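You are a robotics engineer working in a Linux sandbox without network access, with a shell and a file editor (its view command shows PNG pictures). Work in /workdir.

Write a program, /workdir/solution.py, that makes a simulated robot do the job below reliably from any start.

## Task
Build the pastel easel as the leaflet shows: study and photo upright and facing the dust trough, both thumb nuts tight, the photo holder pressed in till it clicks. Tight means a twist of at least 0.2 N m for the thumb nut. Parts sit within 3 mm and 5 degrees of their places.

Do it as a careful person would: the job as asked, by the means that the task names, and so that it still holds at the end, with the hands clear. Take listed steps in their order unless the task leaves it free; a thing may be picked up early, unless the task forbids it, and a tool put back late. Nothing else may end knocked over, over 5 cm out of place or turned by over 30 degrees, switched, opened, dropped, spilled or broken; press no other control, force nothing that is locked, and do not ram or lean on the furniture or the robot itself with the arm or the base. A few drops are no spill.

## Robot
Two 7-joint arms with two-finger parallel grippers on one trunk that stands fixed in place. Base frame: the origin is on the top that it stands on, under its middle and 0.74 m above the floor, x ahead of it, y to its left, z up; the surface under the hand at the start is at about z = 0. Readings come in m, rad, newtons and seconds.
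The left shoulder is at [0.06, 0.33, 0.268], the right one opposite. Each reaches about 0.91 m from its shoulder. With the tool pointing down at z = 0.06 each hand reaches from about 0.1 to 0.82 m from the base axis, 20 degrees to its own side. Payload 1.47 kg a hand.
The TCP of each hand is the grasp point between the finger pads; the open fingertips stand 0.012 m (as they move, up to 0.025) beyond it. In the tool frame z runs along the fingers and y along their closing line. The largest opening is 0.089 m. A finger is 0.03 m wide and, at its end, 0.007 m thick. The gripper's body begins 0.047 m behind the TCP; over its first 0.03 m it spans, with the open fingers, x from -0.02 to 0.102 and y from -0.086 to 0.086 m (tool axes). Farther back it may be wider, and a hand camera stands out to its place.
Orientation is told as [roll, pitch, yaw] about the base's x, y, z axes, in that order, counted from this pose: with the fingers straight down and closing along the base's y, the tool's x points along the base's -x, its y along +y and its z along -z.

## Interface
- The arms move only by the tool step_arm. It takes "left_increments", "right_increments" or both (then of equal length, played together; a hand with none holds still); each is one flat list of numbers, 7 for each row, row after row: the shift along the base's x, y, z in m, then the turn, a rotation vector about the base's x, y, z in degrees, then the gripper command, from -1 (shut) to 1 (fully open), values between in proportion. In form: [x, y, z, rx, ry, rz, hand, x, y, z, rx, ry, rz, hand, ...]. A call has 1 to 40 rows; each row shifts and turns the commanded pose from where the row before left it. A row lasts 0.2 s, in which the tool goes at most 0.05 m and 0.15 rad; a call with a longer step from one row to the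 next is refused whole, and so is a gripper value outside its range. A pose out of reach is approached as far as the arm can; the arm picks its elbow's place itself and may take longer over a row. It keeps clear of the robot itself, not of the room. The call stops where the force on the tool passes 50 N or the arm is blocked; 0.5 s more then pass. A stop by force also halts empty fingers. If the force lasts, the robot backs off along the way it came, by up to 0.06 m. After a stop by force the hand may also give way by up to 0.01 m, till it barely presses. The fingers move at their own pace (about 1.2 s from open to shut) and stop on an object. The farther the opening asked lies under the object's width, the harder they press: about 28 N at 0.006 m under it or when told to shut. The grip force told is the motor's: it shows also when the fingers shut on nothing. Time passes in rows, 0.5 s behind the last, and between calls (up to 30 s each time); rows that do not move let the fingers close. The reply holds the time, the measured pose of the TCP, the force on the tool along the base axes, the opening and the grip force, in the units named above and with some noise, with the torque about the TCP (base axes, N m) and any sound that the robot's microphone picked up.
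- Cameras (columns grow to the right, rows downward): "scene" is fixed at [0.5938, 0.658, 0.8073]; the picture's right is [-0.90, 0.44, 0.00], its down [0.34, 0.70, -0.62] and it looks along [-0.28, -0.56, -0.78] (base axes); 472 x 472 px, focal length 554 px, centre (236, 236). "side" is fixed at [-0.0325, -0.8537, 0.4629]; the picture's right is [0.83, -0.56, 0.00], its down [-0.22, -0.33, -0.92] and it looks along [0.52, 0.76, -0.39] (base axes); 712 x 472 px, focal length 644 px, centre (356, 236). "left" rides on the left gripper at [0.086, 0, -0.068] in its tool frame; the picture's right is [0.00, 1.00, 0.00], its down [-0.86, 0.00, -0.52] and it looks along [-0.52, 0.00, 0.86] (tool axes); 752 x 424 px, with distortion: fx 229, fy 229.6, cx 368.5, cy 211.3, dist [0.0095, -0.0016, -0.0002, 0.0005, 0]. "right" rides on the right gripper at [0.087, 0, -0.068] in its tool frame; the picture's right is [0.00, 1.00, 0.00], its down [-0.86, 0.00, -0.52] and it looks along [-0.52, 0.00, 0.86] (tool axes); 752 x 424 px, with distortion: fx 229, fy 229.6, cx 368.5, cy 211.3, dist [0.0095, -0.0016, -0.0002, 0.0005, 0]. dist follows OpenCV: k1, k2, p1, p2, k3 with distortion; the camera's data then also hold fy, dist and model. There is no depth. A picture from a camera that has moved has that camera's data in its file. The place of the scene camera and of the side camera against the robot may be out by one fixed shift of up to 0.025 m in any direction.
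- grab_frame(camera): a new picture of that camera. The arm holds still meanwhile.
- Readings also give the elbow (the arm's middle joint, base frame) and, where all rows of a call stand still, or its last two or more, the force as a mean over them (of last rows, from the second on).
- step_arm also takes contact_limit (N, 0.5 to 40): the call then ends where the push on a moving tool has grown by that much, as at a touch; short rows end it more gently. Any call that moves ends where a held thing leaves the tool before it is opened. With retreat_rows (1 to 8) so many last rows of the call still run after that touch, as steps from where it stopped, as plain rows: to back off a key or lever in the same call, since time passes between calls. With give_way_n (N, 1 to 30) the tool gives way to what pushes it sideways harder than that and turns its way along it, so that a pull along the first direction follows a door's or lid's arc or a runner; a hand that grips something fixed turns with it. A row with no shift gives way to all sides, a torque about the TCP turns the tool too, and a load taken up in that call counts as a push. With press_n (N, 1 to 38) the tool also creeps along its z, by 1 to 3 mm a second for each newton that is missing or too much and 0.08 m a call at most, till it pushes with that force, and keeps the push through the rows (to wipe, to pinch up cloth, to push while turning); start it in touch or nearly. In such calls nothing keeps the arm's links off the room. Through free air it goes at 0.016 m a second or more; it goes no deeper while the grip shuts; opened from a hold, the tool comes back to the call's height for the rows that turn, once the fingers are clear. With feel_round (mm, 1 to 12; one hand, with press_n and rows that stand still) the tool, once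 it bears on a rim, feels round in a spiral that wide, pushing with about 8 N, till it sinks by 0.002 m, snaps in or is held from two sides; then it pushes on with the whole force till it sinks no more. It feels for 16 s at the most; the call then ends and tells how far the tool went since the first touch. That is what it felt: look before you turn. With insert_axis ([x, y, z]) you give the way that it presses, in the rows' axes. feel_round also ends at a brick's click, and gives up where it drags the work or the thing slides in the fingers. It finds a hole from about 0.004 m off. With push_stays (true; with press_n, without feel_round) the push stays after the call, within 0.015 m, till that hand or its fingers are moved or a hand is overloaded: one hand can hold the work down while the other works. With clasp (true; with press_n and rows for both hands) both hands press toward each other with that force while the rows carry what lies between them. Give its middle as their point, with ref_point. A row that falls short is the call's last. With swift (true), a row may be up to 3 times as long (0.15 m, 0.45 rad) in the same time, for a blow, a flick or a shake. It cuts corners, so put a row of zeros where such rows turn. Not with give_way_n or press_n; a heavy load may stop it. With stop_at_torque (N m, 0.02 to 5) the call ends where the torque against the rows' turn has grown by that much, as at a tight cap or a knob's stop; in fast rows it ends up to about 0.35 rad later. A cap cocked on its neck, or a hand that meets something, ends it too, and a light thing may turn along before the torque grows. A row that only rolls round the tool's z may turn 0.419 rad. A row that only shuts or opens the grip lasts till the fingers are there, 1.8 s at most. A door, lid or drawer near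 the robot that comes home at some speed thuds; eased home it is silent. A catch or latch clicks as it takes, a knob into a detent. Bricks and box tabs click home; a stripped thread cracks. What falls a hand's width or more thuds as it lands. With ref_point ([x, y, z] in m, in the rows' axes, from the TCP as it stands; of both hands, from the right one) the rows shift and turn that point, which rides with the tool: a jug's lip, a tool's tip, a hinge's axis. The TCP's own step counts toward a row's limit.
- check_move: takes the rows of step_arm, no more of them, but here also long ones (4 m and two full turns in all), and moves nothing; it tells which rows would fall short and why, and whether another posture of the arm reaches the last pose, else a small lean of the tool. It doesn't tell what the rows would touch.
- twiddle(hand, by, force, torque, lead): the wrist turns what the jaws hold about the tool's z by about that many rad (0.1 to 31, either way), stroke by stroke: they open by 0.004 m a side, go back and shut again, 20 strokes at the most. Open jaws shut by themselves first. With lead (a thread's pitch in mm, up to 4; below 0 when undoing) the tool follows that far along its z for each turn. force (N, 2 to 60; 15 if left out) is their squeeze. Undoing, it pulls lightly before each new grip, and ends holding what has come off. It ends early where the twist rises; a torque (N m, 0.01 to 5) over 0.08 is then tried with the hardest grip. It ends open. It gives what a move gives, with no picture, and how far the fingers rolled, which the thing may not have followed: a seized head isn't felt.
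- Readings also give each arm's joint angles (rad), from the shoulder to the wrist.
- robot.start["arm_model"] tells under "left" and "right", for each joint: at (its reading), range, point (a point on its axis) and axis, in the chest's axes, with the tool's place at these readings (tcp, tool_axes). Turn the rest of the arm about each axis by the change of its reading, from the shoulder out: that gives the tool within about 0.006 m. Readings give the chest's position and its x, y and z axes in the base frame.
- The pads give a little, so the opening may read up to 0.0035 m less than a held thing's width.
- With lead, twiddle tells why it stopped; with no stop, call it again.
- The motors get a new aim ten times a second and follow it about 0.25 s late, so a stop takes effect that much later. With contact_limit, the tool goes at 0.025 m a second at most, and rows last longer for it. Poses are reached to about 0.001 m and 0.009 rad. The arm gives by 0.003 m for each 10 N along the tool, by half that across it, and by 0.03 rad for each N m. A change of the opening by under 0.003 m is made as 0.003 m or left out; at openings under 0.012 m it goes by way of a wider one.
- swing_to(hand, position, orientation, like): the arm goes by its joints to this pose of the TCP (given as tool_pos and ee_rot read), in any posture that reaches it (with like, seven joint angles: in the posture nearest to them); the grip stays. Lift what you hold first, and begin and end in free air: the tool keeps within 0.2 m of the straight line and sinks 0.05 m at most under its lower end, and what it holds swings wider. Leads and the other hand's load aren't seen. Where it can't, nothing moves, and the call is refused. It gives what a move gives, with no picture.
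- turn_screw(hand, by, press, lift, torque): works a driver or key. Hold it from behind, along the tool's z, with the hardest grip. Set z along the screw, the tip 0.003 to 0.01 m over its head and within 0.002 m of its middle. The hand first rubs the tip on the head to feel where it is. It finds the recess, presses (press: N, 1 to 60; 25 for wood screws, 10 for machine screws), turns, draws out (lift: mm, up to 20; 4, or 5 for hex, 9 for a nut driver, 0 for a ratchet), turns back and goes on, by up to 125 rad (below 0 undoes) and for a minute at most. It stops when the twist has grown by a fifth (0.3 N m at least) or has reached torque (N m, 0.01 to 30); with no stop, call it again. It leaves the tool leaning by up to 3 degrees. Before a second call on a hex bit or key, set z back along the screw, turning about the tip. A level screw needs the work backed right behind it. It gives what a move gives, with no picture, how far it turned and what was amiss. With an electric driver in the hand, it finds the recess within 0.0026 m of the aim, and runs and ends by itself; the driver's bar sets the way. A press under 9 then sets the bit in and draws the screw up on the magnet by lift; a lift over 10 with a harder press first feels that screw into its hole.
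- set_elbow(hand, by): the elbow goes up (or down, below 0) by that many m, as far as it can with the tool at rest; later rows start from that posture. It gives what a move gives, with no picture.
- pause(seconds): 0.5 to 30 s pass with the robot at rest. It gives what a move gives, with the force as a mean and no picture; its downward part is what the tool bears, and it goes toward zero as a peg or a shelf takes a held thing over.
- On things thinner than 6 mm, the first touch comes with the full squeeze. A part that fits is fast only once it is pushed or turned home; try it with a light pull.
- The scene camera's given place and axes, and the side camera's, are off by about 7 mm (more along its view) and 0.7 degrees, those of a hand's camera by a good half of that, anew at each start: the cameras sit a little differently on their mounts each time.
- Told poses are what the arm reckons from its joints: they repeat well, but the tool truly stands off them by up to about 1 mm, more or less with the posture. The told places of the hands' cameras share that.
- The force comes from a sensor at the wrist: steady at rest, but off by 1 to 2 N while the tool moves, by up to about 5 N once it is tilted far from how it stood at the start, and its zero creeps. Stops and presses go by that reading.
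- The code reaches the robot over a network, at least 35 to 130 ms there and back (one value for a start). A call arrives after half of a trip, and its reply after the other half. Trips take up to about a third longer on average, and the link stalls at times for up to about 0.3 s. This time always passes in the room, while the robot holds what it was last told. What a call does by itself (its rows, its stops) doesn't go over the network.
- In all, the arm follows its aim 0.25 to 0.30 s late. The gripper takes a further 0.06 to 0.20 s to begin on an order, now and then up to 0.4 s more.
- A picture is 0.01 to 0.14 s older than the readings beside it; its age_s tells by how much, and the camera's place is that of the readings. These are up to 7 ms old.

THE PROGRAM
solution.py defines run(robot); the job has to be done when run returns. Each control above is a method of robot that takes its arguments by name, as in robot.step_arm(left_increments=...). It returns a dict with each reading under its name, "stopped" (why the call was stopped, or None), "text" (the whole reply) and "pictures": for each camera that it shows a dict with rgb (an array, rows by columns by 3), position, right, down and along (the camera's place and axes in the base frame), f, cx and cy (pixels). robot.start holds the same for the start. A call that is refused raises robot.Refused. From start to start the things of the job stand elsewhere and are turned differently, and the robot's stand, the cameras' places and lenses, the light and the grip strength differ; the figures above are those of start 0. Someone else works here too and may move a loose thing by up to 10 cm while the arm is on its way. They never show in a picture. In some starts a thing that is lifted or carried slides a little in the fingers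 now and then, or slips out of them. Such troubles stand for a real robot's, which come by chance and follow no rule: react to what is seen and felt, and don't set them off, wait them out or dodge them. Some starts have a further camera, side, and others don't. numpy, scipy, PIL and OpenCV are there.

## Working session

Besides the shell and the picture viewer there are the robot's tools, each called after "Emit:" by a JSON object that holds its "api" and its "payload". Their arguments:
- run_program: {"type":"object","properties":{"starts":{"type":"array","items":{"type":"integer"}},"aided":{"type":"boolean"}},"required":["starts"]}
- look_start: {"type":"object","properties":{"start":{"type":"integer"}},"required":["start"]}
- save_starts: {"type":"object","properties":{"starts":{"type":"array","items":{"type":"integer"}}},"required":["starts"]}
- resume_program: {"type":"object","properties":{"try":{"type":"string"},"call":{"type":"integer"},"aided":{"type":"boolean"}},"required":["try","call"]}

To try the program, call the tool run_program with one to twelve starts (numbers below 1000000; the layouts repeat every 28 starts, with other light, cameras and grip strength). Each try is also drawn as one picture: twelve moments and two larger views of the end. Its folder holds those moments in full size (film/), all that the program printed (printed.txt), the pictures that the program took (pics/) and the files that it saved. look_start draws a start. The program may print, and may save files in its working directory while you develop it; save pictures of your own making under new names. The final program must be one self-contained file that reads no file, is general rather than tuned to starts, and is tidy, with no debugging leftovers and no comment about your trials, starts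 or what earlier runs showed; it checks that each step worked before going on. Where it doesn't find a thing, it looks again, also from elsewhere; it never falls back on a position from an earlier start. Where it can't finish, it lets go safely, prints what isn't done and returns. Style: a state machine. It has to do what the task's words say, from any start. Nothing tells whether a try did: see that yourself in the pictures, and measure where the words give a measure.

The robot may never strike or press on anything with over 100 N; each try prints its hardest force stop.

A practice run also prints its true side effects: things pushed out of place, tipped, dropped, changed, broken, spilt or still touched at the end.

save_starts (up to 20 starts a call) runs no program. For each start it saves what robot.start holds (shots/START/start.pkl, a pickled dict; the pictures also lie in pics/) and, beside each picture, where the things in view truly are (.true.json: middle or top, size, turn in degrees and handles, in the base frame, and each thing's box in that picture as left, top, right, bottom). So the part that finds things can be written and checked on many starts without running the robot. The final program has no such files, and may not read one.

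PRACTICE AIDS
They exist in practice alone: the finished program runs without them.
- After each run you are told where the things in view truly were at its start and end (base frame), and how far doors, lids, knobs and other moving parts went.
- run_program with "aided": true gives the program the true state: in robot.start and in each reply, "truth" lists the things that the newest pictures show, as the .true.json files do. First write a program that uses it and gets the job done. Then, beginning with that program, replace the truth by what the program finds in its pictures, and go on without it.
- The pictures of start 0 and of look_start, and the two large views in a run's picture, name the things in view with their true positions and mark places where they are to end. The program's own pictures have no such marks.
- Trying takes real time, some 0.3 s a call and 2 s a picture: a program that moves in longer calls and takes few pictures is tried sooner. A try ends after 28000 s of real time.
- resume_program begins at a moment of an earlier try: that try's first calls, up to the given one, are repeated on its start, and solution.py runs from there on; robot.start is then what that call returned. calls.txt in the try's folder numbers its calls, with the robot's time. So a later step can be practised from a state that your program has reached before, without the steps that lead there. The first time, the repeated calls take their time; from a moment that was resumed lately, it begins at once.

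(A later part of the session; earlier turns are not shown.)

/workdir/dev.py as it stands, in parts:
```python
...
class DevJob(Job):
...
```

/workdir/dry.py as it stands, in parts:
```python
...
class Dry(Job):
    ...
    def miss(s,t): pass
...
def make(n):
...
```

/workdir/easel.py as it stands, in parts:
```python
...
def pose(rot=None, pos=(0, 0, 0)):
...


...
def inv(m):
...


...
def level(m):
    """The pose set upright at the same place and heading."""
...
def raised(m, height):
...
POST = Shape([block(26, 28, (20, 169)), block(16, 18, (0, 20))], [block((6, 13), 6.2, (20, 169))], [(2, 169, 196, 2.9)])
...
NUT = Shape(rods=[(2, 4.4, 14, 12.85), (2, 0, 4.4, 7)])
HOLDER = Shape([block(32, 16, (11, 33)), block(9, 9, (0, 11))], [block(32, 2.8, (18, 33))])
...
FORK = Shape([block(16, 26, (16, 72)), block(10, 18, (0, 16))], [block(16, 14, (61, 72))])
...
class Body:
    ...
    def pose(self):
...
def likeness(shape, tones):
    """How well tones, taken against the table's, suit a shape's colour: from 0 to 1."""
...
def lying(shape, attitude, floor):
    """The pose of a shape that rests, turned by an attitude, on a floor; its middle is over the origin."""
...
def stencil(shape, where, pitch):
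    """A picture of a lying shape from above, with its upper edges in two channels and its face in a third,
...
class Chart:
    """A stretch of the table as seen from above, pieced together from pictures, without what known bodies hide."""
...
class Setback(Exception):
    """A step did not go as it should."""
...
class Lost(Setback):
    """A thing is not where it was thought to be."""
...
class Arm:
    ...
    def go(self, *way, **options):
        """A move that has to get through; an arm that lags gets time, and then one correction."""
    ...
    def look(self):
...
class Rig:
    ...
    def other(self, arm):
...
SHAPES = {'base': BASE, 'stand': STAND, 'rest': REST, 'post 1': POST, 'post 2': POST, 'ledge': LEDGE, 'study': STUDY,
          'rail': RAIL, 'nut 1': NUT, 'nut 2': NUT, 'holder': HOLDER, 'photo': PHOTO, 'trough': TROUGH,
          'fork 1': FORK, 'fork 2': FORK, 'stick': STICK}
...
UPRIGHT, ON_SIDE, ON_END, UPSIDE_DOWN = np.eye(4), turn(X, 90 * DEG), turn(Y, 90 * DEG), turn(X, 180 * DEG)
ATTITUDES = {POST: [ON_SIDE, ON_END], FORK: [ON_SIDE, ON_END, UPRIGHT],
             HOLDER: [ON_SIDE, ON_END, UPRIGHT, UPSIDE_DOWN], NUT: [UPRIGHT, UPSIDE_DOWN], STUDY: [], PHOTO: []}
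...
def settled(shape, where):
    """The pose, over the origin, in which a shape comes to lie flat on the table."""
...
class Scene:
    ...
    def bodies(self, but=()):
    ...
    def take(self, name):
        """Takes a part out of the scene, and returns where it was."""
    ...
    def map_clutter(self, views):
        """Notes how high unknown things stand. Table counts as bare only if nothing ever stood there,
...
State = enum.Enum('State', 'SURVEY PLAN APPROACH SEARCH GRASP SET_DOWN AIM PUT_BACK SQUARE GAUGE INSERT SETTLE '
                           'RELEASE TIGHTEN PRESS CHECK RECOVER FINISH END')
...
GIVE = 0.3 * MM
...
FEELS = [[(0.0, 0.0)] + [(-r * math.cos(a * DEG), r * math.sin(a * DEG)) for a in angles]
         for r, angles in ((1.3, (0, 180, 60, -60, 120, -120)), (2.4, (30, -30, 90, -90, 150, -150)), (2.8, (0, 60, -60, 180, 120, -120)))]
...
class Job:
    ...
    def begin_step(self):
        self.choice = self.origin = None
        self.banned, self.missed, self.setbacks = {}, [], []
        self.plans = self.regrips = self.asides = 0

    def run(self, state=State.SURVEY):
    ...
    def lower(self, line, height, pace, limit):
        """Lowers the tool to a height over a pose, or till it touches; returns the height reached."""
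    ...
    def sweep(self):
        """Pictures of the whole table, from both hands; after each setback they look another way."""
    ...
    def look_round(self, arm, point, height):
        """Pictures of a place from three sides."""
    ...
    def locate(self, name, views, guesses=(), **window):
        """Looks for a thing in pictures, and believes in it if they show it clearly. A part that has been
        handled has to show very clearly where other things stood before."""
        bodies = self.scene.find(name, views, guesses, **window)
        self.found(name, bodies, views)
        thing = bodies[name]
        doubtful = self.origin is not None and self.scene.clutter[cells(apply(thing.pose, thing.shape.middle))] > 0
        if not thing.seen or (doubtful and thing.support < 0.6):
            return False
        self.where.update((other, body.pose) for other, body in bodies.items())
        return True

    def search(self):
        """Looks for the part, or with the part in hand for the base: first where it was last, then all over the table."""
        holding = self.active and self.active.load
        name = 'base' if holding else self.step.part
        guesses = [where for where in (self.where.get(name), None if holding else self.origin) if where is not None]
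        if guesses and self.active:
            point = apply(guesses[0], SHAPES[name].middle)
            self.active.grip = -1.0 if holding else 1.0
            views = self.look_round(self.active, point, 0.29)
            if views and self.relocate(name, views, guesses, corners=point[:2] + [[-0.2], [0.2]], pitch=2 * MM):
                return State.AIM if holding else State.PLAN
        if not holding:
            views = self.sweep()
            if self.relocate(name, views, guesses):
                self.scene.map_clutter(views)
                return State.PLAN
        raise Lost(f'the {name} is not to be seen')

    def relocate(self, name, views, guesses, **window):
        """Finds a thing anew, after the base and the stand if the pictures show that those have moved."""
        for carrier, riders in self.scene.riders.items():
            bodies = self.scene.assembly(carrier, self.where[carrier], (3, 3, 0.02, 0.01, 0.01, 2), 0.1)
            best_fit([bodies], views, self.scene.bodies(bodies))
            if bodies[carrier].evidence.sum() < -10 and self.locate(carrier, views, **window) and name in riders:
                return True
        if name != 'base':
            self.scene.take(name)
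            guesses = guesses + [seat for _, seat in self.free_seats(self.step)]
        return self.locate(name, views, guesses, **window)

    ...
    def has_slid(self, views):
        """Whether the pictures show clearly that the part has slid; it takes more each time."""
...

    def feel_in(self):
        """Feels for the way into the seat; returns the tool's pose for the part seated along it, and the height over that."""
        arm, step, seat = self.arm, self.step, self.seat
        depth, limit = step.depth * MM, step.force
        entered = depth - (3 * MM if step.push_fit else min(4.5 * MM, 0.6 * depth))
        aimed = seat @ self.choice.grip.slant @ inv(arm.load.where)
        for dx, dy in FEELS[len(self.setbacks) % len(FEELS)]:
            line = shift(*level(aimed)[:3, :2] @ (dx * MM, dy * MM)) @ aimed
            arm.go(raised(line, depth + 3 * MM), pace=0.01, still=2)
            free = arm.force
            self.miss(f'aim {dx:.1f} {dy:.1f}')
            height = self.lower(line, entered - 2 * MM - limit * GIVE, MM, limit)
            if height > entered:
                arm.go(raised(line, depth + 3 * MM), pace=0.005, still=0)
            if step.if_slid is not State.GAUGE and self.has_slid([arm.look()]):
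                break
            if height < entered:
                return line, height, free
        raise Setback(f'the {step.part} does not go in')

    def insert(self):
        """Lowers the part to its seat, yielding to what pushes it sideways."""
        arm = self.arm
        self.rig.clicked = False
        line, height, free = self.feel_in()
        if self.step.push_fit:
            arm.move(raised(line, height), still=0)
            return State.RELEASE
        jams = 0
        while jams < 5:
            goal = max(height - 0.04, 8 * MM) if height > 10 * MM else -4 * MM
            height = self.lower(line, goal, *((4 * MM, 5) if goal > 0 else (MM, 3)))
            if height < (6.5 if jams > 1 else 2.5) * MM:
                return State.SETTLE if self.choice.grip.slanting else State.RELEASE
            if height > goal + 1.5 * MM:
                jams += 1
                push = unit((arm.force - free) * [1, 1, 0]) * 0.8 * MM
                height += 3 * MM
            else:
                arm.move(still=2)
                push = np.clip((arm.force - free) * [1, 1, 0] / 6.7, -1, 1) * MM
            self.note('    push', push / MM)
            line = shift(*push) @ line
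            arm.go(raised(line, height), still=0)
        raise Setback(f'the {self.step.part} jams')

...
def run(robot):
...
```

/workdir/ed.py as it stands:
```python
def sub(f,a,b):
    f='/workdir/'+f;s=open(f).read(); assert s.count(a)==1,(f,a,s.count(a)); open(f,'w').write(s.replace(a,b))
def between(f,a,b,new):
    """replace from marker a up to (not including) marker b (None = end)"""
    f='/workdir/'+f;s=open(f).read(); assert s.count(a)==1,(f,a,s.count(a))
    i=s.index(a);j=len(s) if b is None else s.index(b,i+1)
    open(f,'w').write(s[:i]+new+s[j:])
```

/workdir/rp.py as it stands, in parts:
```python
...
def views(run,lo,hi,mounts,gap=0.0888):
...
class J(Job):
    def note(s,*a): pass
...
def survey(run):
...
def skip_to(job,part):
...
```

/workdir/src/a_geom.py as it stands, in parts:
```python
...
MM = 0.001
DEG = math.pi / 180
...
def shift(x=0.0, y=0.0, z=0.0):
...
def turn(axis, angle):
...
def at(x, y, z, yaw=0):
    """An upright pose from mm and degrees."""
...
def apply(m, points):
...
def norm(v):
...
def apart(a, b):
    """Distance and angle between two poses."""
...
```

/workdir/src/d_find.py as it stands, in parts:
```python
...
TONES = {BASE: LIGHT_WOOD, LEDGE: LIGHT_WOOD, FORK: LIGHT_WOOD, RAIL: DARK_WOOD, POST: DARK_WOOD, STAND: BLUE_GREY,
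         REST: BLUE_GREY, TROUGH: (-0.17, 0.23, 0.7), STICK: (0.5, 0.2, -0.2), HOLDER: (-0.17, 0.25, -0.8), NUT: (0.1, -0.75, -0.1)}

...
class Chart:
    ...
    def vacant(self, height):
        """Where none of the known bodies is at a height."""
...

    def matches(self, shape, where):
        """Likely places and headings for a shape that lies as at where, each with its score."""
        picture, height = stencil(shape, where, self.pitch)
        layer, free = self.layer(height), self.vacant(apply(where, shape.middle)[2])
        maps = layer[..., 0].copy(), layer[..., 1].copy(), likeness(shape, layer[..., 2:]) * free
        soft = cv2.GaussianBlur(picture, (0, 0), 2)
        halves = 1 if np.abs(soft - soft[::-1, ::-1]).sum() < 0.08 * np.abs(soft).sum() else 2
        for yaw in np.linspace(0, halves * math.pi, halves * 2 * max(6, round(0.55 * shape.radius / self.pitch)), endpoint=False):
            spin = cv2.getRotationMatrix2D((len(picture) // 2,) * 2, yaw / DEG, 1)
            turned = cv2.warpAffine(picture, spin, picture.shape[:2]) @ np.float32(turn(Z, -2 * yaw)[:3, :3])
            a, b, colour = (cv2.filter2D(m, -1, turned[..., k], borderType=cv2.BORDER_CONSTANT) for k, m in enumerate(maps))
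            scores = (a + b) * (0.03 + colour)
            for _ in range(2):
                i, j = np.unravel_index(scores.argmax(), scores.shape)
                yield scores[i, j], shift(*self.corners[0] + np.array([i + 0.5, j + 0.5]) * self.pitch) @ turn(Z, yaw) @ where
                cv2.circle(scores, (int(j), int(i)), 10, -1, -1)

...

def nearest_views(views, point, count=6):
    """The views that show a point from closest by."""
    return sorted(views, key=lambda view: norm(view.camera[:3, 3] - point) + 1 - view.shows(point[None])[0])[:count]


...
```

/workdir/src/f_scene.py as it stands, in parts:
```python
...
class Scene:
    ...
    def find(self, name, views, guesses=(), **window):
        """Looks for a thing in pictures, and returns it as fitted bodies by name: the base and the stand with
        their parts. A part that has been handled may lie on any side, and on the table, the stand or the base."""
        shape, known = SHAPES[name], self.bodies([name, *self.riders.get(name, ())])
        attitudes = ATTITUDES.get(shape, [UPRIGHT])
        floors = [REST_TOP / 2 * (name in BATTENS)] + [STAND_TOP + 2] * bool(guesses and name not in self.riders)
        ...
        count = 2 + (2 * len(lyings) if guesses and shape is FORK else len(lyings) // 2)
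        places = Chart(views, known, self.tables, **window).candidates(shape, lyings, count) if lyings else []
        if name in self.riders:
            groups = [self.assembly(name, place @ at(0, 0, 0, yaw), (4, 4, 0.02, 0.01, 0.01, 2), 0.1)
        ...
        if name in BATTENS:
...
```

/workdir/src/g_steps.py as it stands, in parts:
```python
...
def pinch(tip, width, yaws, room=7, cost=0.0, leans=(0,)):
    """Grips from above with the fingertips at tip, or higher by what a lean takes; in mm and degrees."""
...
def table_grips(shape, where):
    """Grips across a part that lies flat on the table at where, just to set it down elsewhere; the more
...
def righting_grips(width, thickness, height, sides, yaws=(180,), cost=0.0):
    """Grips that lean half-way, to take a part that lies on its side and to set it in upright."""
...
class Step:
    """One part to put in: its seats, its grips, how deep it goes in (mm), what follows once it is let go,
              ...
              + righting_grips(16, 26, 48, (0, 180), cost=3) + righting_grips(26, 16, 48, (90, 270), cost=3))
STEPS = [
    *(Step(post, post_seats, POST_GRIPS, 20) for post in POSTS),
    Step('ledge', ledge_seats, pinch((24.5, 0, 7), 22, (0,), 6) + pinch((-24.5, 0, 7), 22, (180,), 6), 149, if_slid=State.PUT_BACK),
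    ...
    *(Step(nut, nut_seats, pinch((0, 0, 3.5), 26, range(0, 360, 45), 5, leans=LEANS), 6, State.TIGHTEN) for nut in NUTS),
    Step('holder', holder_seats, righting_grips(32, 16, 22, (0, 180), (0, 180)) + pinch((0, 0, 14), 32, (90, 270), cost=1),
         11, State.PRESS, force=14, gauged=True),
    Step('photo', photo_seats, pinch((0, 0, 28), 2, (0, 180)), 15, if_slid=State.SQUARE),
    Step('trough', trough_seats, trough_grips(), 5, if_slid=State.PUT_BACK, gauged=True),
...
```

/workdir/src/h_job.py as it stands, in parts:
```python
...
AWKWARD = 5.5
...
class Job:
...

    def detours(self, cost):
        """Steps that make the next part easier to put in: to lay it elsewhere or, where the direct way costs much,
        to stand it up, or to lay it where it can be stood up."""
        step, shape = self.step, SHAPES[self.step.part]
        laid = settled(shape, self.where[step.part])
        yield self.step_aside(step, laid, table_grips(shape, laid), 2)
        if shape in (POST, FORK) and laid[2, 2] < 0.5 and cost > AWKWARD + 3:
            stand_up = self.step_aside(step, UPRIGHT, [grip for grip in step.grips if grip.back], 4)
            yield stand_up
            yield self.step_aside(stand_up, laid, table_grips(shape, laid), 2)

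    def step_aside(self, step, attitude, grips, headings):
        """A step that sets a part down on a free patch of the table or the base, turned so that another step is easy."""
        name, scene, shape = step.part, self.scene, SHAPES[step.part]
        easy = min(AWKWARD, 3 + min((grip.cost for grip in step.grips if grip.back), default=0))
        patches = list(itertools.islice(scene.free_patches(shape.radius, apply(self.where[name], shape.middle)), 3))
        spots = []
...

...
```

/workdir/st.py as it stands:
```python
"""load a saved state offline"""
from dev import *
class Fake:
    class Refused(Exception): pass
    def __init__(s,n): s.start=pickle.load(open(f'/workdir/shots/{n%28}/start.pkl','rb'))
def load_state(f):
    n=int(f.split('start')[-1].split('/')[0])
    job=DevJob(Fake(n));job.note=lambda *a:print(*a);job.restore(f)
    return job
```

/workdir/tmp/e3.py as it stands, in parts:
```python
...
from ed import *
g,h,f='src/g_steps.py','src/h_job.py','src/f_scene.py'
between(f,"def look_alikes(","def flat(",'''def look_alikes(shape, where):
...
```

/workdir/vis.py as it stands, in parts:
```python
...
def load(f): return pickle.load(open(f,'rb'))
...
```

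```bash
cd /workdir && cat > t_h3.py <<'E'
from rp import *
import sys,time,pickle
cases=[]
for run,pt,sets in(('033_start147',(0.462,-0.008,0.016),[(483,489),(494,549),(555,562),(569,624),(644,699)]),('033_start164',(0.619,0.368,0.008),[(441,447),(452,509),(557,611)])):
    job=survey(run);skip_to(job,'holder');job.origin=job.where['holder'];sc=job.scene
    job.where.pop('holder',None)
    for lo,hi in sets:
        vs=views(run,lo,hi,job.m)
        win=dict(corners=job.origin[:2,3]+[[-0.2],[0.2]],pitch=2*MM) if len(vs)<5 and '147' in run else dict(corners=np.array(pt[:2])+[[-0.2],[0.2]],pitch=2*MM) if len(vs)<5 else {}
        ch=Chart(vs,sc.bodies(),sc.tables,**win)
        P=np.array(pt);ij=((P[:2]-ch.corners[0])/ch.pitch).astype(int)
        print(run,lo,hi,'tones',[np.round(ch.layer(h)[ij[0],ij[1],2:],2) for h in(0.008,0.016,0.024,0.032)])
        for k,att in enumerate(ATTITUDES[HOLDER]):
            where=lying(HOLDER,att,0);picture,height=stencil(HOLDER,where,ch.pitch)
            layer=ch.layer(height);maps=layer[...,0].copy(),layer[...,1].copy(),likeness(HOLDER,layer[...,2:]),likeness(HOLDER,ch.layer(apply(where,HOLDER.middle)[2])[...,2:])
            best=(0,)
            for yaw in np.linspace(0,2*math.pi,24,endpoint=False):
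                spin=cv2.getRotationMatrix2D((len(picture)//2,)*2,yaw/DEG,1)
                turned=cv2.warpAffine(picture,spin,picture.shape[:2])@np.float32(turn(Z,-2*yaw)[:3,:3])
                a,b,c,c2=(cv2.filter2D(m,-1,turned[...,min(q,2)],borderType=cv2.BORDER_CONSTANT)[ij[0]-4:ij[0]+5,ij[1]-4:ij[1]+5] for q,m in enumerate(maps))
                s=(a+b)*(0.03+c);i=np.unravel_index(s.argmax(),s.shape);best=max(best,(s[i],(a+b)[i],c[i],c2[i]))
            print('    ',k,round(height,3),np.round(best,3))
E
python t_h3.py
```

```text
033_start147 483 489 tones [array([-0.1 ,  0.2 , -1.43], dtype=float32), array([-0.14,  0.22, -1.26], dtype=float32), array([-0.15,  0.22, -1.24], dtype=float32), array([-0.15,  0.24, -1.21], dtype=float32)]
     0 0.016 [0.039 0.227 0.144 0.144]
     1 0.032 [0.164 0.377 0.406 0.277]
     2 0.033 [0.119 0.315 0.346 0.205]
     3 0.022 [0.09  0.287 0.285 0.205]
033_start147 494 549 tones [array([-0.06,  0.17, -1.86], dtype=float32), array([-0.11,  0.19, -1.74], dtype=float32), array([-0.16,  0.23, -1.37], dtype=float32), array([-0.16,  0.22, -1.21], dtype=float32)]
     0 0.016 [0.016 0.184 0.055 0.024]
     1 0.032 [0.093 0.276 0.308 0.105]
     2 0.033 [0.052 0.212 0.218 0.09 ]
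     3 0.022 [0.033 0.167 0.168 0.088]
033_start147 555 562 tones [array([-0.17,  0.3 , -1.28], dtype=float32), array([-0.2 ,  0.29, -1.29], dtype=float32), array([-0.19,  0.28, -1.11], dtype=float32), array([-0.17,  0.27, -1.  ], dtype=float32)]
     0 0.016 [0.051 0.183 0.25  0.194]
     1 0.032 [0.207 0.346 0.567 0.51 ]
     2 0.033 [0.153 0.296 0.485 0.435]
     3 0.022 [0.121 0.239 0.478 0.406]
033_start147 569 624 tones [array([-0.08,  0.12, -1.69], dtype=float32), array([-0.1 ,  0.19, -1.61], dtype=float32), array([-0.17,  0.25, -1.44], dtype=float32), array([-0.17,  0.25, -1.2 ], dtype=float32)]
     0 0.016 [0.016 0.165 0.065 0.024]
     1 0.032 [0.105 0.269 0.362 0.122]
     2 0.033 [0.078 0.224 0.318 0.108]
     3 0.022 [0.034 0.151 0.196 0.111]
033_start147 644 699 tones [array([-0.06,  0.1 , -1.72], dtype=float32), array([-0.11,  0.19, -1.63], dtype=float32), array([-0.15,  0.23, -1.34], dtype=float32), array([-0.16,  0.24, -1.17], dtype=float32)]
     0 0.016 [0.013 0.153 0.057 0.025]
     1 0.032 [0.098 0.267 0.336 0.105]
     2 0.033 [0.061 0.213 0.255 0.094]
     3 0.022 [0.032 0.139 0.198 0.094]
033_start164 441 447 tones [array([-0.16,  0.23, -1.39], dtype=float32), array([-0.14,  0.23, -1.32], dtype=float32), array([-0.13,  0.2 , -1.4 ], dtype=float32), array([-0.09,  0.14, -1.37], dtype=float32)]
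     0 0.016 [0.161 0.37  0.406 0.407]
     1 0.032 [0.045 0.12  0.342 0.422]
     2 0.033 [0.05  0.151 0.304 0.454]
     3 0.022 [0.108 0.244 0.412 0.459]
033_start164 452 509 tones [array([-0.16,  0.21, -1.26], dtype=float32), array([-0.15,  0.22, -1.29], dtype=float32), array([-0.13,  0.19, -1.28], dtype=float32), array([-0.11,  0.18, -1.23], dtype=float32)]
     0 0.016 [0.14  0.301 0.434 0.432]
     1 0.032 [0.037 0.109 0.311 0.476]
     2 0.033 [0.029 0.13  0.195 0.459]
     3 0.022 [0.122 0.251 0.456 0.499]
033_start164 557 611 tones [array([-0.13,  0.23, -1.19], dtype=float32), array([-0.13,  0.22, -1.22], dtype=float32), array([-0.12,  0.19, -1.25], dtype=float32), array([-0.09,  0.16, -1.21], dtype=float32)]
     0 0.016 [0.103 0.21  0.46  0.512]
     1 0.032 [0.028 0.11  0.224 0.456]
     2 0.033 [0.019 0.132 0.113 0.422]
     3 0.022 [0.085 0.191 0.414 0.485]
```

```bash
cd /workdir && python - <<'E'
from ed import *
sub('src/d_find.py',"HOLDER: (-0.17, 0.25, -0.8)","HOLDER: (-0.16, 0.24, -1.0)")
between('src/d_find.py',"    def matches(self, shape, where):","def nearest_views",'''    def matches(self, shape, where, peaks):
        """Likely places for a shape that lies as at where, so many for each heading, with their scores.
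        Well over the table, a known body has to bear it."""
        picture, height = stencil(shape, where, self.pitch)
        layer, free = self.layer(height), self.vacant(apply(where, shape.middle)[2])
        maps = layer[..., 0].copy(), layer[..., 1].copy(), likeness(shape, layer[..., 2:]) * free
        floor = apply(where, shape.coarse)[:, 2].min()
        borne = 1 - self.vacant(floor - 8 * MM) if floor > 20 * MM else 1
        soft = cv2.GaussianBlur(picture, (0, 0), 2)
        halves = 1 if np.abs(soft - soft[::-1, ::-1]).sum() < 0.08 * np.abs(soft).sum() else 2
        for yaw in np.linspace(0, halves * math.pi, halves * 2 * max(6, round(0.55 * shape.radius / self.pitch)), endpoint=False):
            spin = cv2.getRotationMatrix2D((len(picture) // 2,) * 2, yaw / DEG, 1)
            turned = cv2.warpAffine(picture, spin, picture.shape[:2]) @ np.float32(turn(Z, -2 * yaw)[:3, :3])
            a, b, colour = (cv2.filter2D(m, -1, turned[..., k], borderType=cv2.BORDER_CONSTANT) for k, m in enumerate(maps))
            scores = (a + b) * (0.03 + colour) * borne
            for _ in range(peaks):
                i, j = np.unravel_index(scores.argmax(), scores.shape)
                yield scores[i, j], shift(*self.corners[0] + np.array([i + 0.5, j + 0.5]) * self.pitch) @ turn(Z, yaw) @ where
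                cv2.circle(scores, (int(j), int(i)), 10, -1, -1)

    def candidates(self, shape, lyings, count, spread=False):
        """The best few places for a shape that differ from each other; spread, they all lie well apart."""
        matches = [match for where in lyings for match in self.matches(shape, where, count if spread else 2)]
        matches.sort(key=lambda match: -match[0])
        best = [matches[0][1]]
        for score, place in matches:
            if len(best) == count or score < (0.2 if spread else 0.5) * matches[0][0]:
                break
            if spread:
                distinct = all(norm(apply(place, shape.middle) - apply(other, shape.middle)) > 0.025 for other in best)
            else:
                distinct = all(apart(place, other)[0] > 0.012 or apart(place, other)[1] > 25 * DEG for other in best)
            best += [place] * distinct
        return best


''')
sub('src/f_scene.py',"""        places = Chart(views, known, self.tables, **window).candidates(shape, lyings, count) if lyings else []
""","""        chart = Chart(views, known, self.tables, **window)
        places = chart.candidates(shape, lyings, count) if lyings else []
        if guesses and shape in (HOLDER, NUT, FORK):
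            places += [place for where in lyings for place in chart.candidates(shape, [where], 8, spread=True)]
""")
E
python build.py && python t_h.py
```

```text
033_start147 clutter 0.0 origin [488.   76.3   8. ] [90.   -0.    6.83]
483 489 3 True 0.8 160.0 [462.2  -7.9  16. ] [124.71  90.   171.43] 2.8s
494 549 18 True 0.79 484.0 [461.5  -6.6  16. ] [123.44  90.   168.38] 12.9s
555 562 3 True 0.73 267.0 [461.1  -5.8  16. ] [102.34  90.   144.94] 3.1s
569 624 18 True 0.72 428.0 [461.6  -6.3  16. ] [ 75.53  90.   119.58] 12.5s
033_start164 clutter 0.29000000000000004 origin [199.1 436.7   8. ] [ 90.     0.   -34.96]
441 447 3 True 0.79 257.0 [618.7 367.3   8. ] [ 90.    -0.   -74.17] 2.7s
452 509 18 True 0.72 497.0 [619.1 367.5   8. ] [ 90.    -0.   -74.84] 12.6s
557 611 18 False 0.58 477.0 [618.9 367.3   8. ] [ 90.    -0.   -74.23] 12.6s
```

```bash
cd /workdir && python - <<'E'
from ed import *
f='src/h_job.py'
sub(f,"        self.choice = self.origin = None\n","        self.choice = self.origin = self.hunch = None\n")
sub(f,"""        if not thing.seen or (doubtful and thing.support < 0.6):
            return False
""","""        if not thing.seen or (doubtful and thing.support < 0.6):
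            self.hunch = thing.pose if name == self.step.part else self.hunch
            return False
""")
between(f,"    def search(self):","    def relocate",'''    def search(self):
        """Looks for the part, or with the part in hand for the base: first where it was last or seemed to be,
        then all over the table."""
        holding = self.active and self.active.load
        name = 'base' if holding else self.step.part
        guesses = [self.where.get(name)] + [self.hunch, self.origin] * (not holding)
        guesses = [where for where in guesses if where is not None]
        if guesses and self.active:
            point = apply(guesses[0], SHAPES[name].middle)
            arm = self.active if holding or self.active.sign * point[1] > -0.1 else self.rig.other(self.active)
            arm.grip = -1.0 if holding else 1.0
            views = self.look_round(arm, point, 0.29)
            if views and self.relocate(name, views, guesses, corners=point[:2] + [[-0.2], [0.2]], pitch=2 * MM):
                return State.AIM if holding else State.PLAN
        if not holding:
            views = self.sweep()
            if self.relocate(name, views, guesses):
                self.scene.map_clutter(views)
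                return State.PLAN
        raise Lost(f'the {name} is not to be seen')

''')
between(f,"    def feel_in(self):","    def insert",'''    def feel_in(self):
        """Feels for the way into the seat; returns the tool's pose for the part seated along it, and the height over that.
        A push fit that misses may be pushed back in the fingers, so its way in counts from the rim as last felt."""
        arm, step, seat = self.arm, self.step, self.seat
        rim = depth = step.depth * MM
        bite = 3 * MM if step.push_fit else min(4.5 * MM, 0.6 * depth)
        aimed = seat @ self.choice.grip.slant @ inv(arm.load.where)
        for dx, dy in FEELS[len(self.setbacks) % len(FEELS)]:
            line = shift(*level(aimed)[:3, :2] @ (dx * MM, dy * MM)) @ aimed
            arm.go(raised(line, depth + 3 * MM), pace=0.01, still=2)
            free = arm.force
            self.miss(f'aim {dx:.1f} {dy:.1f}')
            height = self.lower(line, rim - bite - 2 * MM - step.force * GIVE, MM, step.force)
            entered = height < rim - bite
            if not entered:
                arm.go(raised(line, depth + 3 * MM), pace=0.005, still=0)
                rim = min(rim, height) if step.push_fit else rim
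            if rim < depth - 2 * MM or (step.if_slid is not State.GAUGE and self.has_slid([arm.look()])):
                break
            if entered:
                return line, height, free
        raise Setback(f'the {step.part} does not go in')

''')
E
python build.py && cat > t_h4.py <<'E'
import pickle,rp,numpy as np
from easel import *
S={}
for run,lo,hi in(('033_start147',494,549),('033_start164',452,509)):
    job=rp.survey(run);rp.skip_to(job,'holder');job.origin=job.where['holder'];vs=rp.views(run,lo,hi,job.m)
    assert job.relocate('holder',vs,[job.origin]);job.scene.map_clutter(vs)
    S[int(run[-3:])]=(dict(job.where),job.scene.clutter,job.scene.bare)
pickle.dump(S,open('tmp/S.pkl','wb'))
import dry
for n,(w,c,b) in S.items():
    job=dry.make(n%28);dry.skip_to(job,'holder');job.where.update(w);job.scene.clutter,job.scene.bare=c,b
    job.steps[:]=job.steps[:1];job.run(State.PLAN);print(n,' '.join(job.out))
E
python t_h4.py
```

```text
147 [holder PLAN no way to hold the holder] [holder PLAN no way to hold the holder] [holder PLAN no way to hold the holder] [holder PLAN no way to hold the holder] [holder PLAN no way to hold the holder] [holder PLAN no way to hold the holder] [holder PLAN no way to hold the holder] [holder PLAN no way to hold the holder] [holder PLAN no way to hold the holder] [holder PLAN no way to hold the holder] [holder PLAN no way to hold the holder] [holder PLAN no way to hold the holder] FAILED holder
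164 holder:7.8l3 DONE
```

```bash
cd /workdir && cat mcp.py && python - <<'E'
from ed import *
sub('src/g_steps.py',"""STEPS = [
""","""HOLDER_GRIPS = (righting_grips(32, 16, 22, (0, 180), (0, 180)) + righting_grips(16, 32, 25, (90, 270), (0, 180), cost=1)
                + pinch((0, 0, 14), 32, (90, 270), cost=1))
TOPPLING_GRIPS = [dataclasses.replace(grip, tool=at(0, 0, 33) @ UPSIDE_DOWN @ grip.tool)
                  for grip in righting_grips(32, 16, 15, (0, 180), (0, 180))]
STEPS = [
""")
sub('src/g_steps.py',"""    Step('holder', holder_seats, righting_grips(32, 16, 22, (0, 180), (0, 180)) + pinch((0, 0, 14), 32, (90, 270), cost=1),
         11, State.PRESS, force=14, gauged=True),
""","""    Step('holder', holder_seats, HOLDER_GRIPS, 11, State.PRESS, force=14, gauged=True),
""")
between('src/h_job.py',"    def detours(self, cost):","    def step_aside",'''    def detours(self, cost):
        """Steps that make the next part easier to put in: to lay it elsewhere or, where the direct way costs much,
        to turn it over, or to lay it where it can be turned over."""
        step, shape = self.step, SHAPES[self.step.part]
        laid = settled(shape, self.where[step.part])
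        yield self.step_aside(step, laid, table_grips(shape, laid), 2)
        if shape is HOLDER and laid[2, 2] < -0.5:
            turn_over = self.step_aside(step, lying(shape, ON_SIDE, 0), TOPPLING_GRIPS, 4)
        elif shape in (POST, FORK) and laid[2, 2] < 0.5 and cost > AWKWARD + 3:
            turn_over = self.step_aside(step, UPRIGHT, [grip for grip in step.grips if grip.back], 4)
        else:
            return
        yield turn_over
        yield self.step_aside(turn_over, laid, table_grips(shape, laid), 2)

''')
E
python build.py && python t_h4.py
```

```text
"""mcp.py PART a b: dry run for a part fallen flat somewhere along its way"""
from dry import *
def case(part,seed):
    rng=np.random.default_rng(seed);n=int(rng.choice([k for k in range(28) if os.path.exists(f'tmp/surv{k}.pkl')]));job=make(n)
    if part[-1]=='2':
        skip_to(job,part[:-1]+'1');s=job.step;seat=s.seats(job.where)[job.best_plan(s,job.where[s.part]).seat]
        job.steps.pop(0);job.scene.take(s.part);job.where[s.part]=seat;job.built.append(s.part)
    else: skip_to(job,part)
    job.steps[:]=job.steps[:1];sh=SHAPES[part];a=job.scene.take(part)[:3,3];seats=job.free_seats(job.step);b=seats[rng.integers(len(seats))][1][:3,3]
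    for _ in range(3000):
        c=a+(b-a)*rng.uniform(.2,1)+rng.normal(0,.06,3);floor=rng.choice([0,0,BASE_TOP*MM])
        p=shift(c[0],c[1])@turn(Z,rng.uniform(0,6.3))@lying(sh,ON_SIDE@turn(Z,90*DEG*rng.integers(4)),floor)
        if floor and (np.abs(apply(inv(job.where['base']),[c[0],c[1],0])[:2])>(.13,.06)).any(): continue
        if min(distance_between(sh,raised(p,0.004),*s,0.02) for s in job.scene.solids())>0.002 and job.scene.clutter[cells(apply(p,sh.coarse))].max()==0 and c[0]>.08: break
    job.where[part]=p;job.active=job.rig.left
    job.travel(job.rig.left,job.aloft(hand_pose((max(c[0],.3),c[1],.29),math.pi)));job.out=[]
    return n,job
if __name__=='__main__':
  part=sys.argv[1];os.environ['ALL']='1'
  for seed in range(int(sys.argv[2]),int(sys.argv[3])):
    n,job=case(part,seed);p=job.where[part];t0=time.time()
    import easel;easel.MOST_SETBACKS=1
    job.run(State.PLAN)
    print(seed,n,apply(p,SHAPES[part].middle).round(2),'up',p[2,:2].round(),' '.join(job.out).replace(part.replace(' ',''),'').replace('[%s UNWIND] '%part,'').replace('swing ','')[:110],job.out[-1][:6],f'{time.time()-t0:.0f}s',flush=True)
147 holder>:5.9r127 holder:2.6r10 DONE
164 holder:7.8l3 DONE
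```

```bash
cd /workdir && nproc && python - <<'E'
from ed import *
sub('mcp.py',"lying(sh,ON_SIDE@turn(Z,90*DEG*rng.integers(4)),floor)","lying(sh,UPSIDE_DOWN if part=='holder' and seed%3==0 else ON_SIDE@turn(Z,90*DEG*rng.integers(4)),floor)")
sub('mcp.py',"a=job.scene.take(part)[:3,3];","a=job.scene.take(part);a=(job.where['base'] if a is None else a)[:3,3];")
sub('mcp.py',"p[2,:2].round()","p[2,:3].round()")
E
(for k in 0 1 2 3; do timeout 400 python mcp.py holder $((k*9)) $((k*9+9)) > tmp/m$k.txt 2>&1 & done; wait); cat tmp/m[0-3].txt | cut -c1-200
```

```text
2
0 20 [ 0.36 -0.02  0.02] up [ 0.  0. -1.] [ UNWIND] >:3.6r123 [ UNWIND] >:1.6r6 :1.6r2 [ BANNED] :1.6r3 [ BANNED] :1.4r3 [ BANNED] :4.7r2 [ BANNED] [ UN DONE 69s
1 11 [ 0.25 -0.08  0.05] up [1. 0. 0.] :3.1r12 [ BANNED] :3.6r13 [ BANNED] :4.7l12 DONE DONE 2s
2 20 [ 0.36 -0.02  0.01] up [0. 1. 0.] :2.7l3 DONE DONE 1s
3 19 [ 0.38 -0.19  0.02] up [ 0.  0. -1.] [ UNWIND] >:0.2r80 [ UNWIND] >:1.3r6 :0.9r1 DONE DONE 52s
4 17 [0.33 0.15 0.02] up [1. 0. 0.] [ UNWIND] >:2.8l133 :2.8r14 DONE DONE 10s
5 16 [0.23 0.2  0.02] up [1. 0. 0.] [ UNWIND] >:1.5l91 :3.0l13 DONE DONE 8s
6 11 [0.26 0.19 0.02] up [ 0.  0. -1.] [ UNWIND] >:0.2l0 [ UNWIND] >:1.7r6 :2.5r1 DONE DONE 22s
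7 22 [0.49 0.25 0.01] up [ 0. -1.  0.] :1.6l7 DONE DONE 0s
8 17 [0.19 0.17 0.01] up [ 0. -1.  0.] [ UNWIND] >:0.2l0 :1.6r7 DONE DONE 6s
9 10 [0.5  0.18 0.02] up [ 0.  0. -1.] [ UNWIND] >:8.0l6 :2.0l2 DONE DONE 11s
10 18 [0.17 0.27 0.02] up [-1. -0.  0.] :5.2l9 DONE DONE 1s
11 3 [0.25 0.21 0.01] up [ 0. -1.  0.] [ UNWIND] >:0.2l0 :2.1l6 DONE DONE 18s
12 15 [0.27 0.31 0.02] up [ 0.  0. -1.] [ UNWIND] >:1.3l6 :1.1l1 DONE DONE 10s
13 21 [0.48 0.07 0.01] up [0. 1. 0.] [ UNWIND] >:3.6l124 :1.5l2 DONE DONE 18s
14 3 [0.37 0.2  0.02] up [1. 0. 0.] [ UNWIND] :3.1l14 DONE DONE 1s
15 22 [0.47 0.22 0.02] up [ 0.  0. -1.] [ UNWIND] >:8.3l6 :0.9l1 DONE DONE 12s
16 13 [0.45 0.22 0.01] up [0. 1. 0.] [ UNWIND] >:0.1l0 :1.6r3 DONE DONE 16s
17 18 [0.17 0.33 0.02] up [1. 0. 0.] [ UNWIND] [ PLAN no way to hold the ] [ UNWIND] [ PLAN no way to hold the ] FAILED  FAILED 27s
18 21 [0.32 0.07 0.05] up [ 0.  0. -1.] [ UNWIND] >:1.9l5 [ BANNED] >:0.9l5 [ BANNED] >:1.8l5 [ BANNED] >:1.9l5 [ BANNED] >:4.1l5 [ BANNED] >:4.2r6 [  DONE 26s
19 14 [0.5  0.02 0.01] up [ 0. -1.  0.] [ UNWIND] :7.0l5 DONE DONE 14s
20 21 [0.46 0.17 0.01] up [ 0. -1.  0.] [ UNWIND] >:0.6l0 :1.5l6 DONE DONE 16s
21 6 [0.38 0.12 0.02] up [ 0.  0. -1.] [ UNWIND] >:2.7l6 :1.6l1 DONE DONE 14s
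22 18 [0.09 0.22 0.02] up [-1. -0.  0.] [ UNWIND] :7.5l10 DONE DONE 16s
23 0 [0.29 0.09 0.05] up [-1. -0.  0.] [ UNWIND] >:0.8l130 :2.8l10 DONE DONE 16s
24 8 [0.41 0.18 0.02] up [ 0.  0. -1.] [ UNWIND] >:2.9l6 :0.9l1 DONE DONE 12s
25 12 [0.47 0.1  0.02] up [-1. -0.  0.] [ UNWIND] >:1.5l0 :2.8l10 DONE DONE 9s
26 20 [0.4  0.08 0.01] up [ 0. -1.  0.] [ UNWIND] >:2.7l86 :2.9l7 DONE DONE 6s
27 0 [0.23 0.04 0.05] up [ 0.  0. -1.] [ UNWIND] >:0.3l0 [ UNWIND] >:0.7l6 :2.1l3 DONE DONE 53s
28 16 [0.23 0.25 0.01] up [ 0. -1.  0.] [ UNWIND] >:2.6l48 :1.3r5 [ UNWIND] DONE DONE 10s
29 22 [0.37 0.18 0.04] up [0. 1. 0.] :2.0l1 DONE DONE 1s
30 2 [0.42 0.4  0.02] up [ 0.  0. -1.] [ UNWIND] >:0.2l120 [ UNWIND] >:1.9l6 :1.5l3 DONE DONE 47s
31 13 [0.46 0.09 0.02] up [1. 0. 0.] :2.7l14 DONE DONE 1s
32 21 [0.43 0.16 0.01] up [ 0. -1.  0.] [ UNWIND] >:2.4l82 :1.5l6 DONE DONE 11s
33 21 [0.41 0.21 0.02] up [ 0.  0. -1.] [ UNWIND] [ PLAN no way to hold the ] [ UNWIND] [ PLAN no way to hold the ] FAILED  FAILED 40s
34 1 [0.48 0.1  0.02] up [-1. -0.  0.] [ UNWIND] >:0.2l0 :3.3l10 DONE DONE 8s
35 2 [0.42 0.36 0.01] up [0. 1. 0.] :1.7l2 DONE DONE 0s
```

```bash
cd /workdir && cat > mkres.py <<'E'
import rp,pickle,sys
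run=sys.argv[1]
job=rp.survey(run);rp.skip_to(job,'holder');sc=job.scene
pickle.dump(dict(where=dict(job.where),riders=sc.riders,clutter=sc.clutter,bare=sc.bare,mount={s:m.offset for s,m in job.m.items()},tables={s:sc.tables[m] for s,m in job.m.items()}),open(f'tmp/res_{run}.pkl','wb'))
E
python mkres.py 033_start147 && cat > solution.py <<'E'
import sys,pickle,traceback
sys.path.insert(0,'/workdir')
import dev
from easel import *
def run(robot):
    job=dev.DevJob(robot);sc=job.scene
    d=pickle.load(open('/workdir/tmp/res_033_start147.pkl','rb'))
    job.where.update(d['where']);sc.clutter,sc.bare=d['clutter'],d['bare'];job.surveyed=True
    for k in sc.riders: sc.riders[k][:]=d['riders'][k]
    for arm in job.rig.arms:
        p=robot.grab_frame(camera=arm.side)['pictures'][arm.side]
        arm.eye=inv(arm.pose)@pose(Rotation.from_matrix(np.array([p['right'],p['down'],p['along']]).T).as_matrix(),p['position'])
        arm.mount.offset=d['mount'][arm.side];sc.tables[arm.mount]=d['tables'][arm.side]
    job.steps=[s for s in STEPS if s.part in('holder','photo')]
    job.origin=job.where['holder'];job.where['holder']=job.step.seats(job.where)[0];job.active=job.rig.left
    job.setbacks=[Lost('gone')]
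    try: job.run(State.SEARCH)
    except Exception:
        job.note('CRASH',traceback.format_exc());raise
E
```

```text
(no output)
```

Emit:
{"api": "resume_program", "payload": {"try": "033_start147", "call": 433, "aided": true}}

```text
start 147: the program ran to its end; ended at 1327 s after 164 calls; force stops 1, the hardest at 50 N; side effects: none; picture: runs/034_start147/film.png
truly, at the start (base frame, m): easel base middle [0.354, 0.005, 0.015], turned -85.0 degrees; grooved post middle [0.397, 0.363, 0.104], turned -89.0 degrees; hand rest fork middle [0.332, 0.361, 0.046], turned -89.0 degrees; grooved post middle [0.398, 0.303, 0.104], turned 91.0 degrees; hand rest fork middle [0.333, 0.311, 0.046], turned -89.0 degrees; mounted sunset study middle [0.469, 0.289, 0.066], turned -89.0 degrees; ledge rail middle [0.364, -0.225, 0.025], turned -14.0 degrees; top rail middle [0.409, -0.307, 0.019], turned -21.0 degrees; small photo card middle [0.42, 0.23, 0.044], turned -89.0 degrees; dust trough middle [0.388, -0.363, 0.023], turned -21.0 degrees; red hand rest stick middle [0.367, -0.416, 0.018], turned -21.0 degrees; thumb nut middle [0.329, 0.256, 0.033], turned -89.0 degrees; thumb nut middle [0.33, 0.206, 0.033], turned -89.0 degrees; photo holder middle [0.489, 0.059, 0.008], turned 7.0 degrees; grey parts stand middle [0.393, 0.288, 0.017], turned -89.0 degrees; easel leaflet middle [0.639, 0.01, 0.133], turned -88.0 degrees
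truly, at the end (base frame, m): easel base middle [0.354, 0.005, 0.015], turned -85.0 degrees; grooved post middle [0.38, 0.109, 0.108], turned -88.0 degrees; hand rest fork middle [0.332, 0.361, 0.046], turned -89.0 degrees; grooved post middle [0.397, -0.094, 0.108], turned 93.0 degrees; hand rest fork middle [0.333, 0.311, 0.046], turned -89.0 degrees; mounted sunset study middle [0.388, 0.008, 0.118], turned -85.0 degrees; ledge rail middle [0.389, 0.008, 0.044], turned 95.0 degrees; top rail middle [0.389, 0.008, 0.187], turned 95.0 degrees; small photo card middle [0.39, 0.007, 0.231], turned -86.0 degrees; dust trough middle [0.388, -0.363, 0.023], turned -21.0 degrees; red hand rest stick middle [0.367, -0.416, 0.018], turned -21.0 degrees; thumb nut middle [0.38, 0.109, 0.201], turned -105.0 degrees; thumb nut middle [0.397, -0.093, 0.201], turned 43.0 degrees; photo holder middle [0.389, 0.008, 0.199], turned 94.0 degrees; red spray head middle [0.3, -0.595, 0.008], turned -90.0 degrees; small yellow bottle middle [0.3, -0.52, 0.056], turned -75.0 degrees
truly, parts that move: light switch rocker turns from -7 (shut) to 7 (open) degrees: 7 at the start, 7 to 7 on the way, 7 at the end
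The easel is built.
```

```bash
cd /workdir && grep -v "^      " runs/034_start147/log.txt | cut -c1-200 | head -150
```

```text
[1008] == SEARCH holder call 2
[1023]   found holder fit 1 sup 0.80 seen True [450.5 -19.3  16. ] [107.55  90.   152.38] err [ 0.3 -0.1 -0. ] yaw -74.6 tilt 90.0/90
[1023]   fit 1 
[1023] == PLAN holder call 11
[1023] UNWIND [ 0.421 -0.061  0.344  1.925  0.023  1.276  2.075]
[1032]    unwound [ 0.    -0.44   0.002  1.819  0.     1.763  0.002]
[1032] plan holder 9.1 left 10 0
[1032] == APPROACH holder call 14
[1047]   found holder fit 2 sup 0.81 seen True [450.8 -19.3  16. ] [ 81.32  90.   126.72] err [ 0.6  0.  -0. ] yaw 79.7 tilt 90.0/90
[1047]   fit 2 
[1047]   fit 3 
[1047] == GRASP holder call 20
[1063] SETBACK GRASP stopped in row 14 (left hand): the force on the tool changed by as much as was asked; the commanded pose now lies on the row's line, as far along as the tool got
[1063] == RECOVER holder call 25
[1067] == SEARCH holder call 28
[1084]   found holder fit 4 sup 0.81 seen True [450.6 -19.3  16. ] [ 84.13  90.   128.4 ] err [ 0.3 -0.3 -0. ] yaw 81.4 tilt 90.0/90
[1084]   fit 4 
[1084] == PLAN holder call 37
[1084] UNWIND [ 0.482  0.161  0.237  1.67  -0.038  1.312  2.119]
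[1092]    unwound [ 0.276 -0.45  -0.183  1.813 -0.08   1.773  0.093]
[1092] plan holder 7.84 left 127 2
[1092] == APPROACH holder call 39
[1108]   found holder fit 5 sup 0.85 seen True [450.5 -19.3  16. ] [ 82.42  90.   127.09] err [-0.1  0.4 -0. ] yaw 80.1 tilt 90.0/90
[1108]   fit 5 
[1108]   fit 6 
[1108] == GRASP holder call 45
[1121] shut 0.0221 [ 0.3 -0.4  0.4] 28.0
[1121] SETBACK GRASP the holder is not between the fingers
[1121] == RECOVER holder call 50
[1124] == SEARCH holder call 52
[1139]   found holder fit 7 sup 0.83 seen True [446.6 -21.3  16. ] [ 82.89  90.   124.72] err [-0.1 -0.9 -0. ] yaw 81.7 tilt 90.0/90
[1139]   fit 7 
[1139] == PLAN holder call 61
[1139] UNWIND [ 0.466  0.164  0.257  1.669 -0.045  1.316  2.124]
[1147]    unwound [ 0.258 -0.452 -0.171  1.819 -0.079  1.766  0.091]
[1147] plan holder 9.32 left 53 1
[1147] == APPROACH holder call 63
[1161]   found holder fit 8 sup 0.84 seen True [446.7 -21.6  16. ] [ 94.29  90.   137.94] err [ 0.4 -0.6 -0. ] yaw -85.1 tilt 90.0/90
[1161]   fit 8 
[1161]   fit 9 
[1161] == GRASP holder call 69
[1177] shut 0.0161 [ 0.1 -0.2  0.5] 27.7
[1179] == SET_DOWN holder call 76
[1188]    touch [-0.4  0.1 -0. ] [-0.1  0.   0.1] [ 0.  -0.6  0.4] [0.09 0.02 0.05] 0.0161
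[1190] == PLAN holder call 81
[1190] plan holder 2.97 left 10 0
[1190] == APPROACH holder call 81
[1201]   found holder fit 10 sup 0.84 seen True [207.8 237.   16. ] [103.33  90.    99.98] err [ 1.2  0.1 -0. ] yaw -77.0 tilt 90.0/90
[1201]   fit 10 
[1201]   fit 11 
[1201] == GRASP holder call 87
[1209] shut 0.0161 [ 0.1 -0.6  0.5] 28.0
[1211] == AIM holder call 93
[1218]    slide [0.  2.4 0. ] gain 0.00 of 0.64 
[1218]   fit 12 
[1218]   fit 13 
[1221]    slide [0.  2.4 0. ] gain 0.01 of 0.63 
[1221]   fit 14 
[1221]   fit 15 
[1221] == GAUGE holder call 99
[1230]    touch [-0.4 -6.1 12.4] [ 0.1 -0.1 -0.1] [-0.2 -0.9  1.2] [0.1  0.03 0.09] 0.0161
[1232]    gauged 1.5 [0.  1.6 0. ]
[1232] == AIM holder call 104
[1235]    slide [0.  0.8 0. ] gain 0.00 of 0.64 
[1235]   fit 16 
[1235]   fit 17 
[1238]    slide [0.  0.8 0.5] gain 0.00 of 0.62 
[1238]   fit 18 
[1238]   fit 19 
[1238] == INSERT holder call 110
[1240]    aim 0.0 0.0 [-0.7  0.1 14.5] [ 0.1 -0.1  0.2] [-0.1 -0.8  0.1] [0.09 0.02 0.08] 0.0161
[1243]    free [-1.   2.4  7.4] [ 0.2 -0.4  0.2] [-2.   4.7 10. ] [0.08 0.11 0.03] 0.0161
[1244] == RELEASE holder call 113
[1246] == PRESS holder call 115
[1254]    press [-0.2  0.3 13. ] [0. 0. 0.]
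[1256]    press [ 0.4 -0.4 11.5] [-0.6  0.1  1.9]
[1257]    press [-0.3  0.  10.7] [-0.7  0.   4.6]
[1258]    press [-0.1 -0.8 10. ] [-0.8  0.4  6.8]
[1259]    press [ 0.1 -0.1  9.3] [-1.1  0.5  9.3]
[1260]    press [0.2 0.1 7.7] [-1.  -0.1  9.5]
[1262]    press [0.5 0.1 7.5] [-1.3  0.5 12.5]
[1263]    press [ 0.6 -0.3  7. ] [-1.5  0.6 15.6]
[1264]    press [ 0.7 -0.6  6.8] [-1.6  0.6 17.6]
[1265]    press [ 0.4 -1.   6.2] [-1.6  0.5 20.9]
[1266]    press [ 0.  -0.1  5.9] [-1.9  0.6 23.1]
[1268]    press [ 0.2 -0.6  5.6] [-2.   1.2 25.6]
[1268]    HEARD ['heard: snap']
[1268]    STOPPED stopped in row 3 (left hand): the force on the tool passed its limit at 50 N (the readings are from after the stop); the commanded pose is now the measured one
[1270] CLICKED True
[1270] == CHECK holder call 132
[1273]   fit 20 
[1273] CHECK holder 0.91 [-0.2  0.1 -0.4] [-0.3  0.1 -0.3]
[1273] == PLAN photo call 135
[1273] plan photo 0.43 left 0 0
[1273] == APPROACH photo call 135
[1285]   fit 21 
[1285] == GRASP photo call 141
[1292] shut 0.0019 [-1.2 -0.4  0.4] 24.7
[1294] == AIM photo call 147
[1299]    slide [ 0.  -1.6  0.5] gain 0.00 of 0.52 
[1299]   fit 22 
[1299]   fit 23 
[1302]    slide [ 0.  -1.6  0. ] gain 0.00 of 0.51 
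[1302]   fit 24 
[1302]   fit 25 
[1302] == INSERT photo call 153
[1303]    aim 0.0 0.0 [-0.2  0.2 17.8] [-0.2 -0.   0.1] [-0.1 -0.4  0.5] [0.07 0.01 0.06] 0.0019
[1306]    free [-0.3  0.4  7.3] [-0.2 -0.   0.1] [ 0.  -0.6  0.4] [0.09 0.03 0.06] 0.0019
[1306]    slide [ 0.  -1.6  0. ] gain 0.00 of 0.50 
[1309]    touch [0.  0.1 0.6] [-0.2 -0.   0.1] [ 0.1 -0.5  1. ] [0.11 0.06 0.06] 0.0019
[1309] == RELEASE photo call 157
[1311] == CHECK photo call 159
[1320]   fit 26 
[1320] CHECK photo 0.86 [ 0.8  0.4 -0.2] [ 0.1  0.1 -0.4]
[1320] == FINISH  call 162
[1327] REPORT []
```

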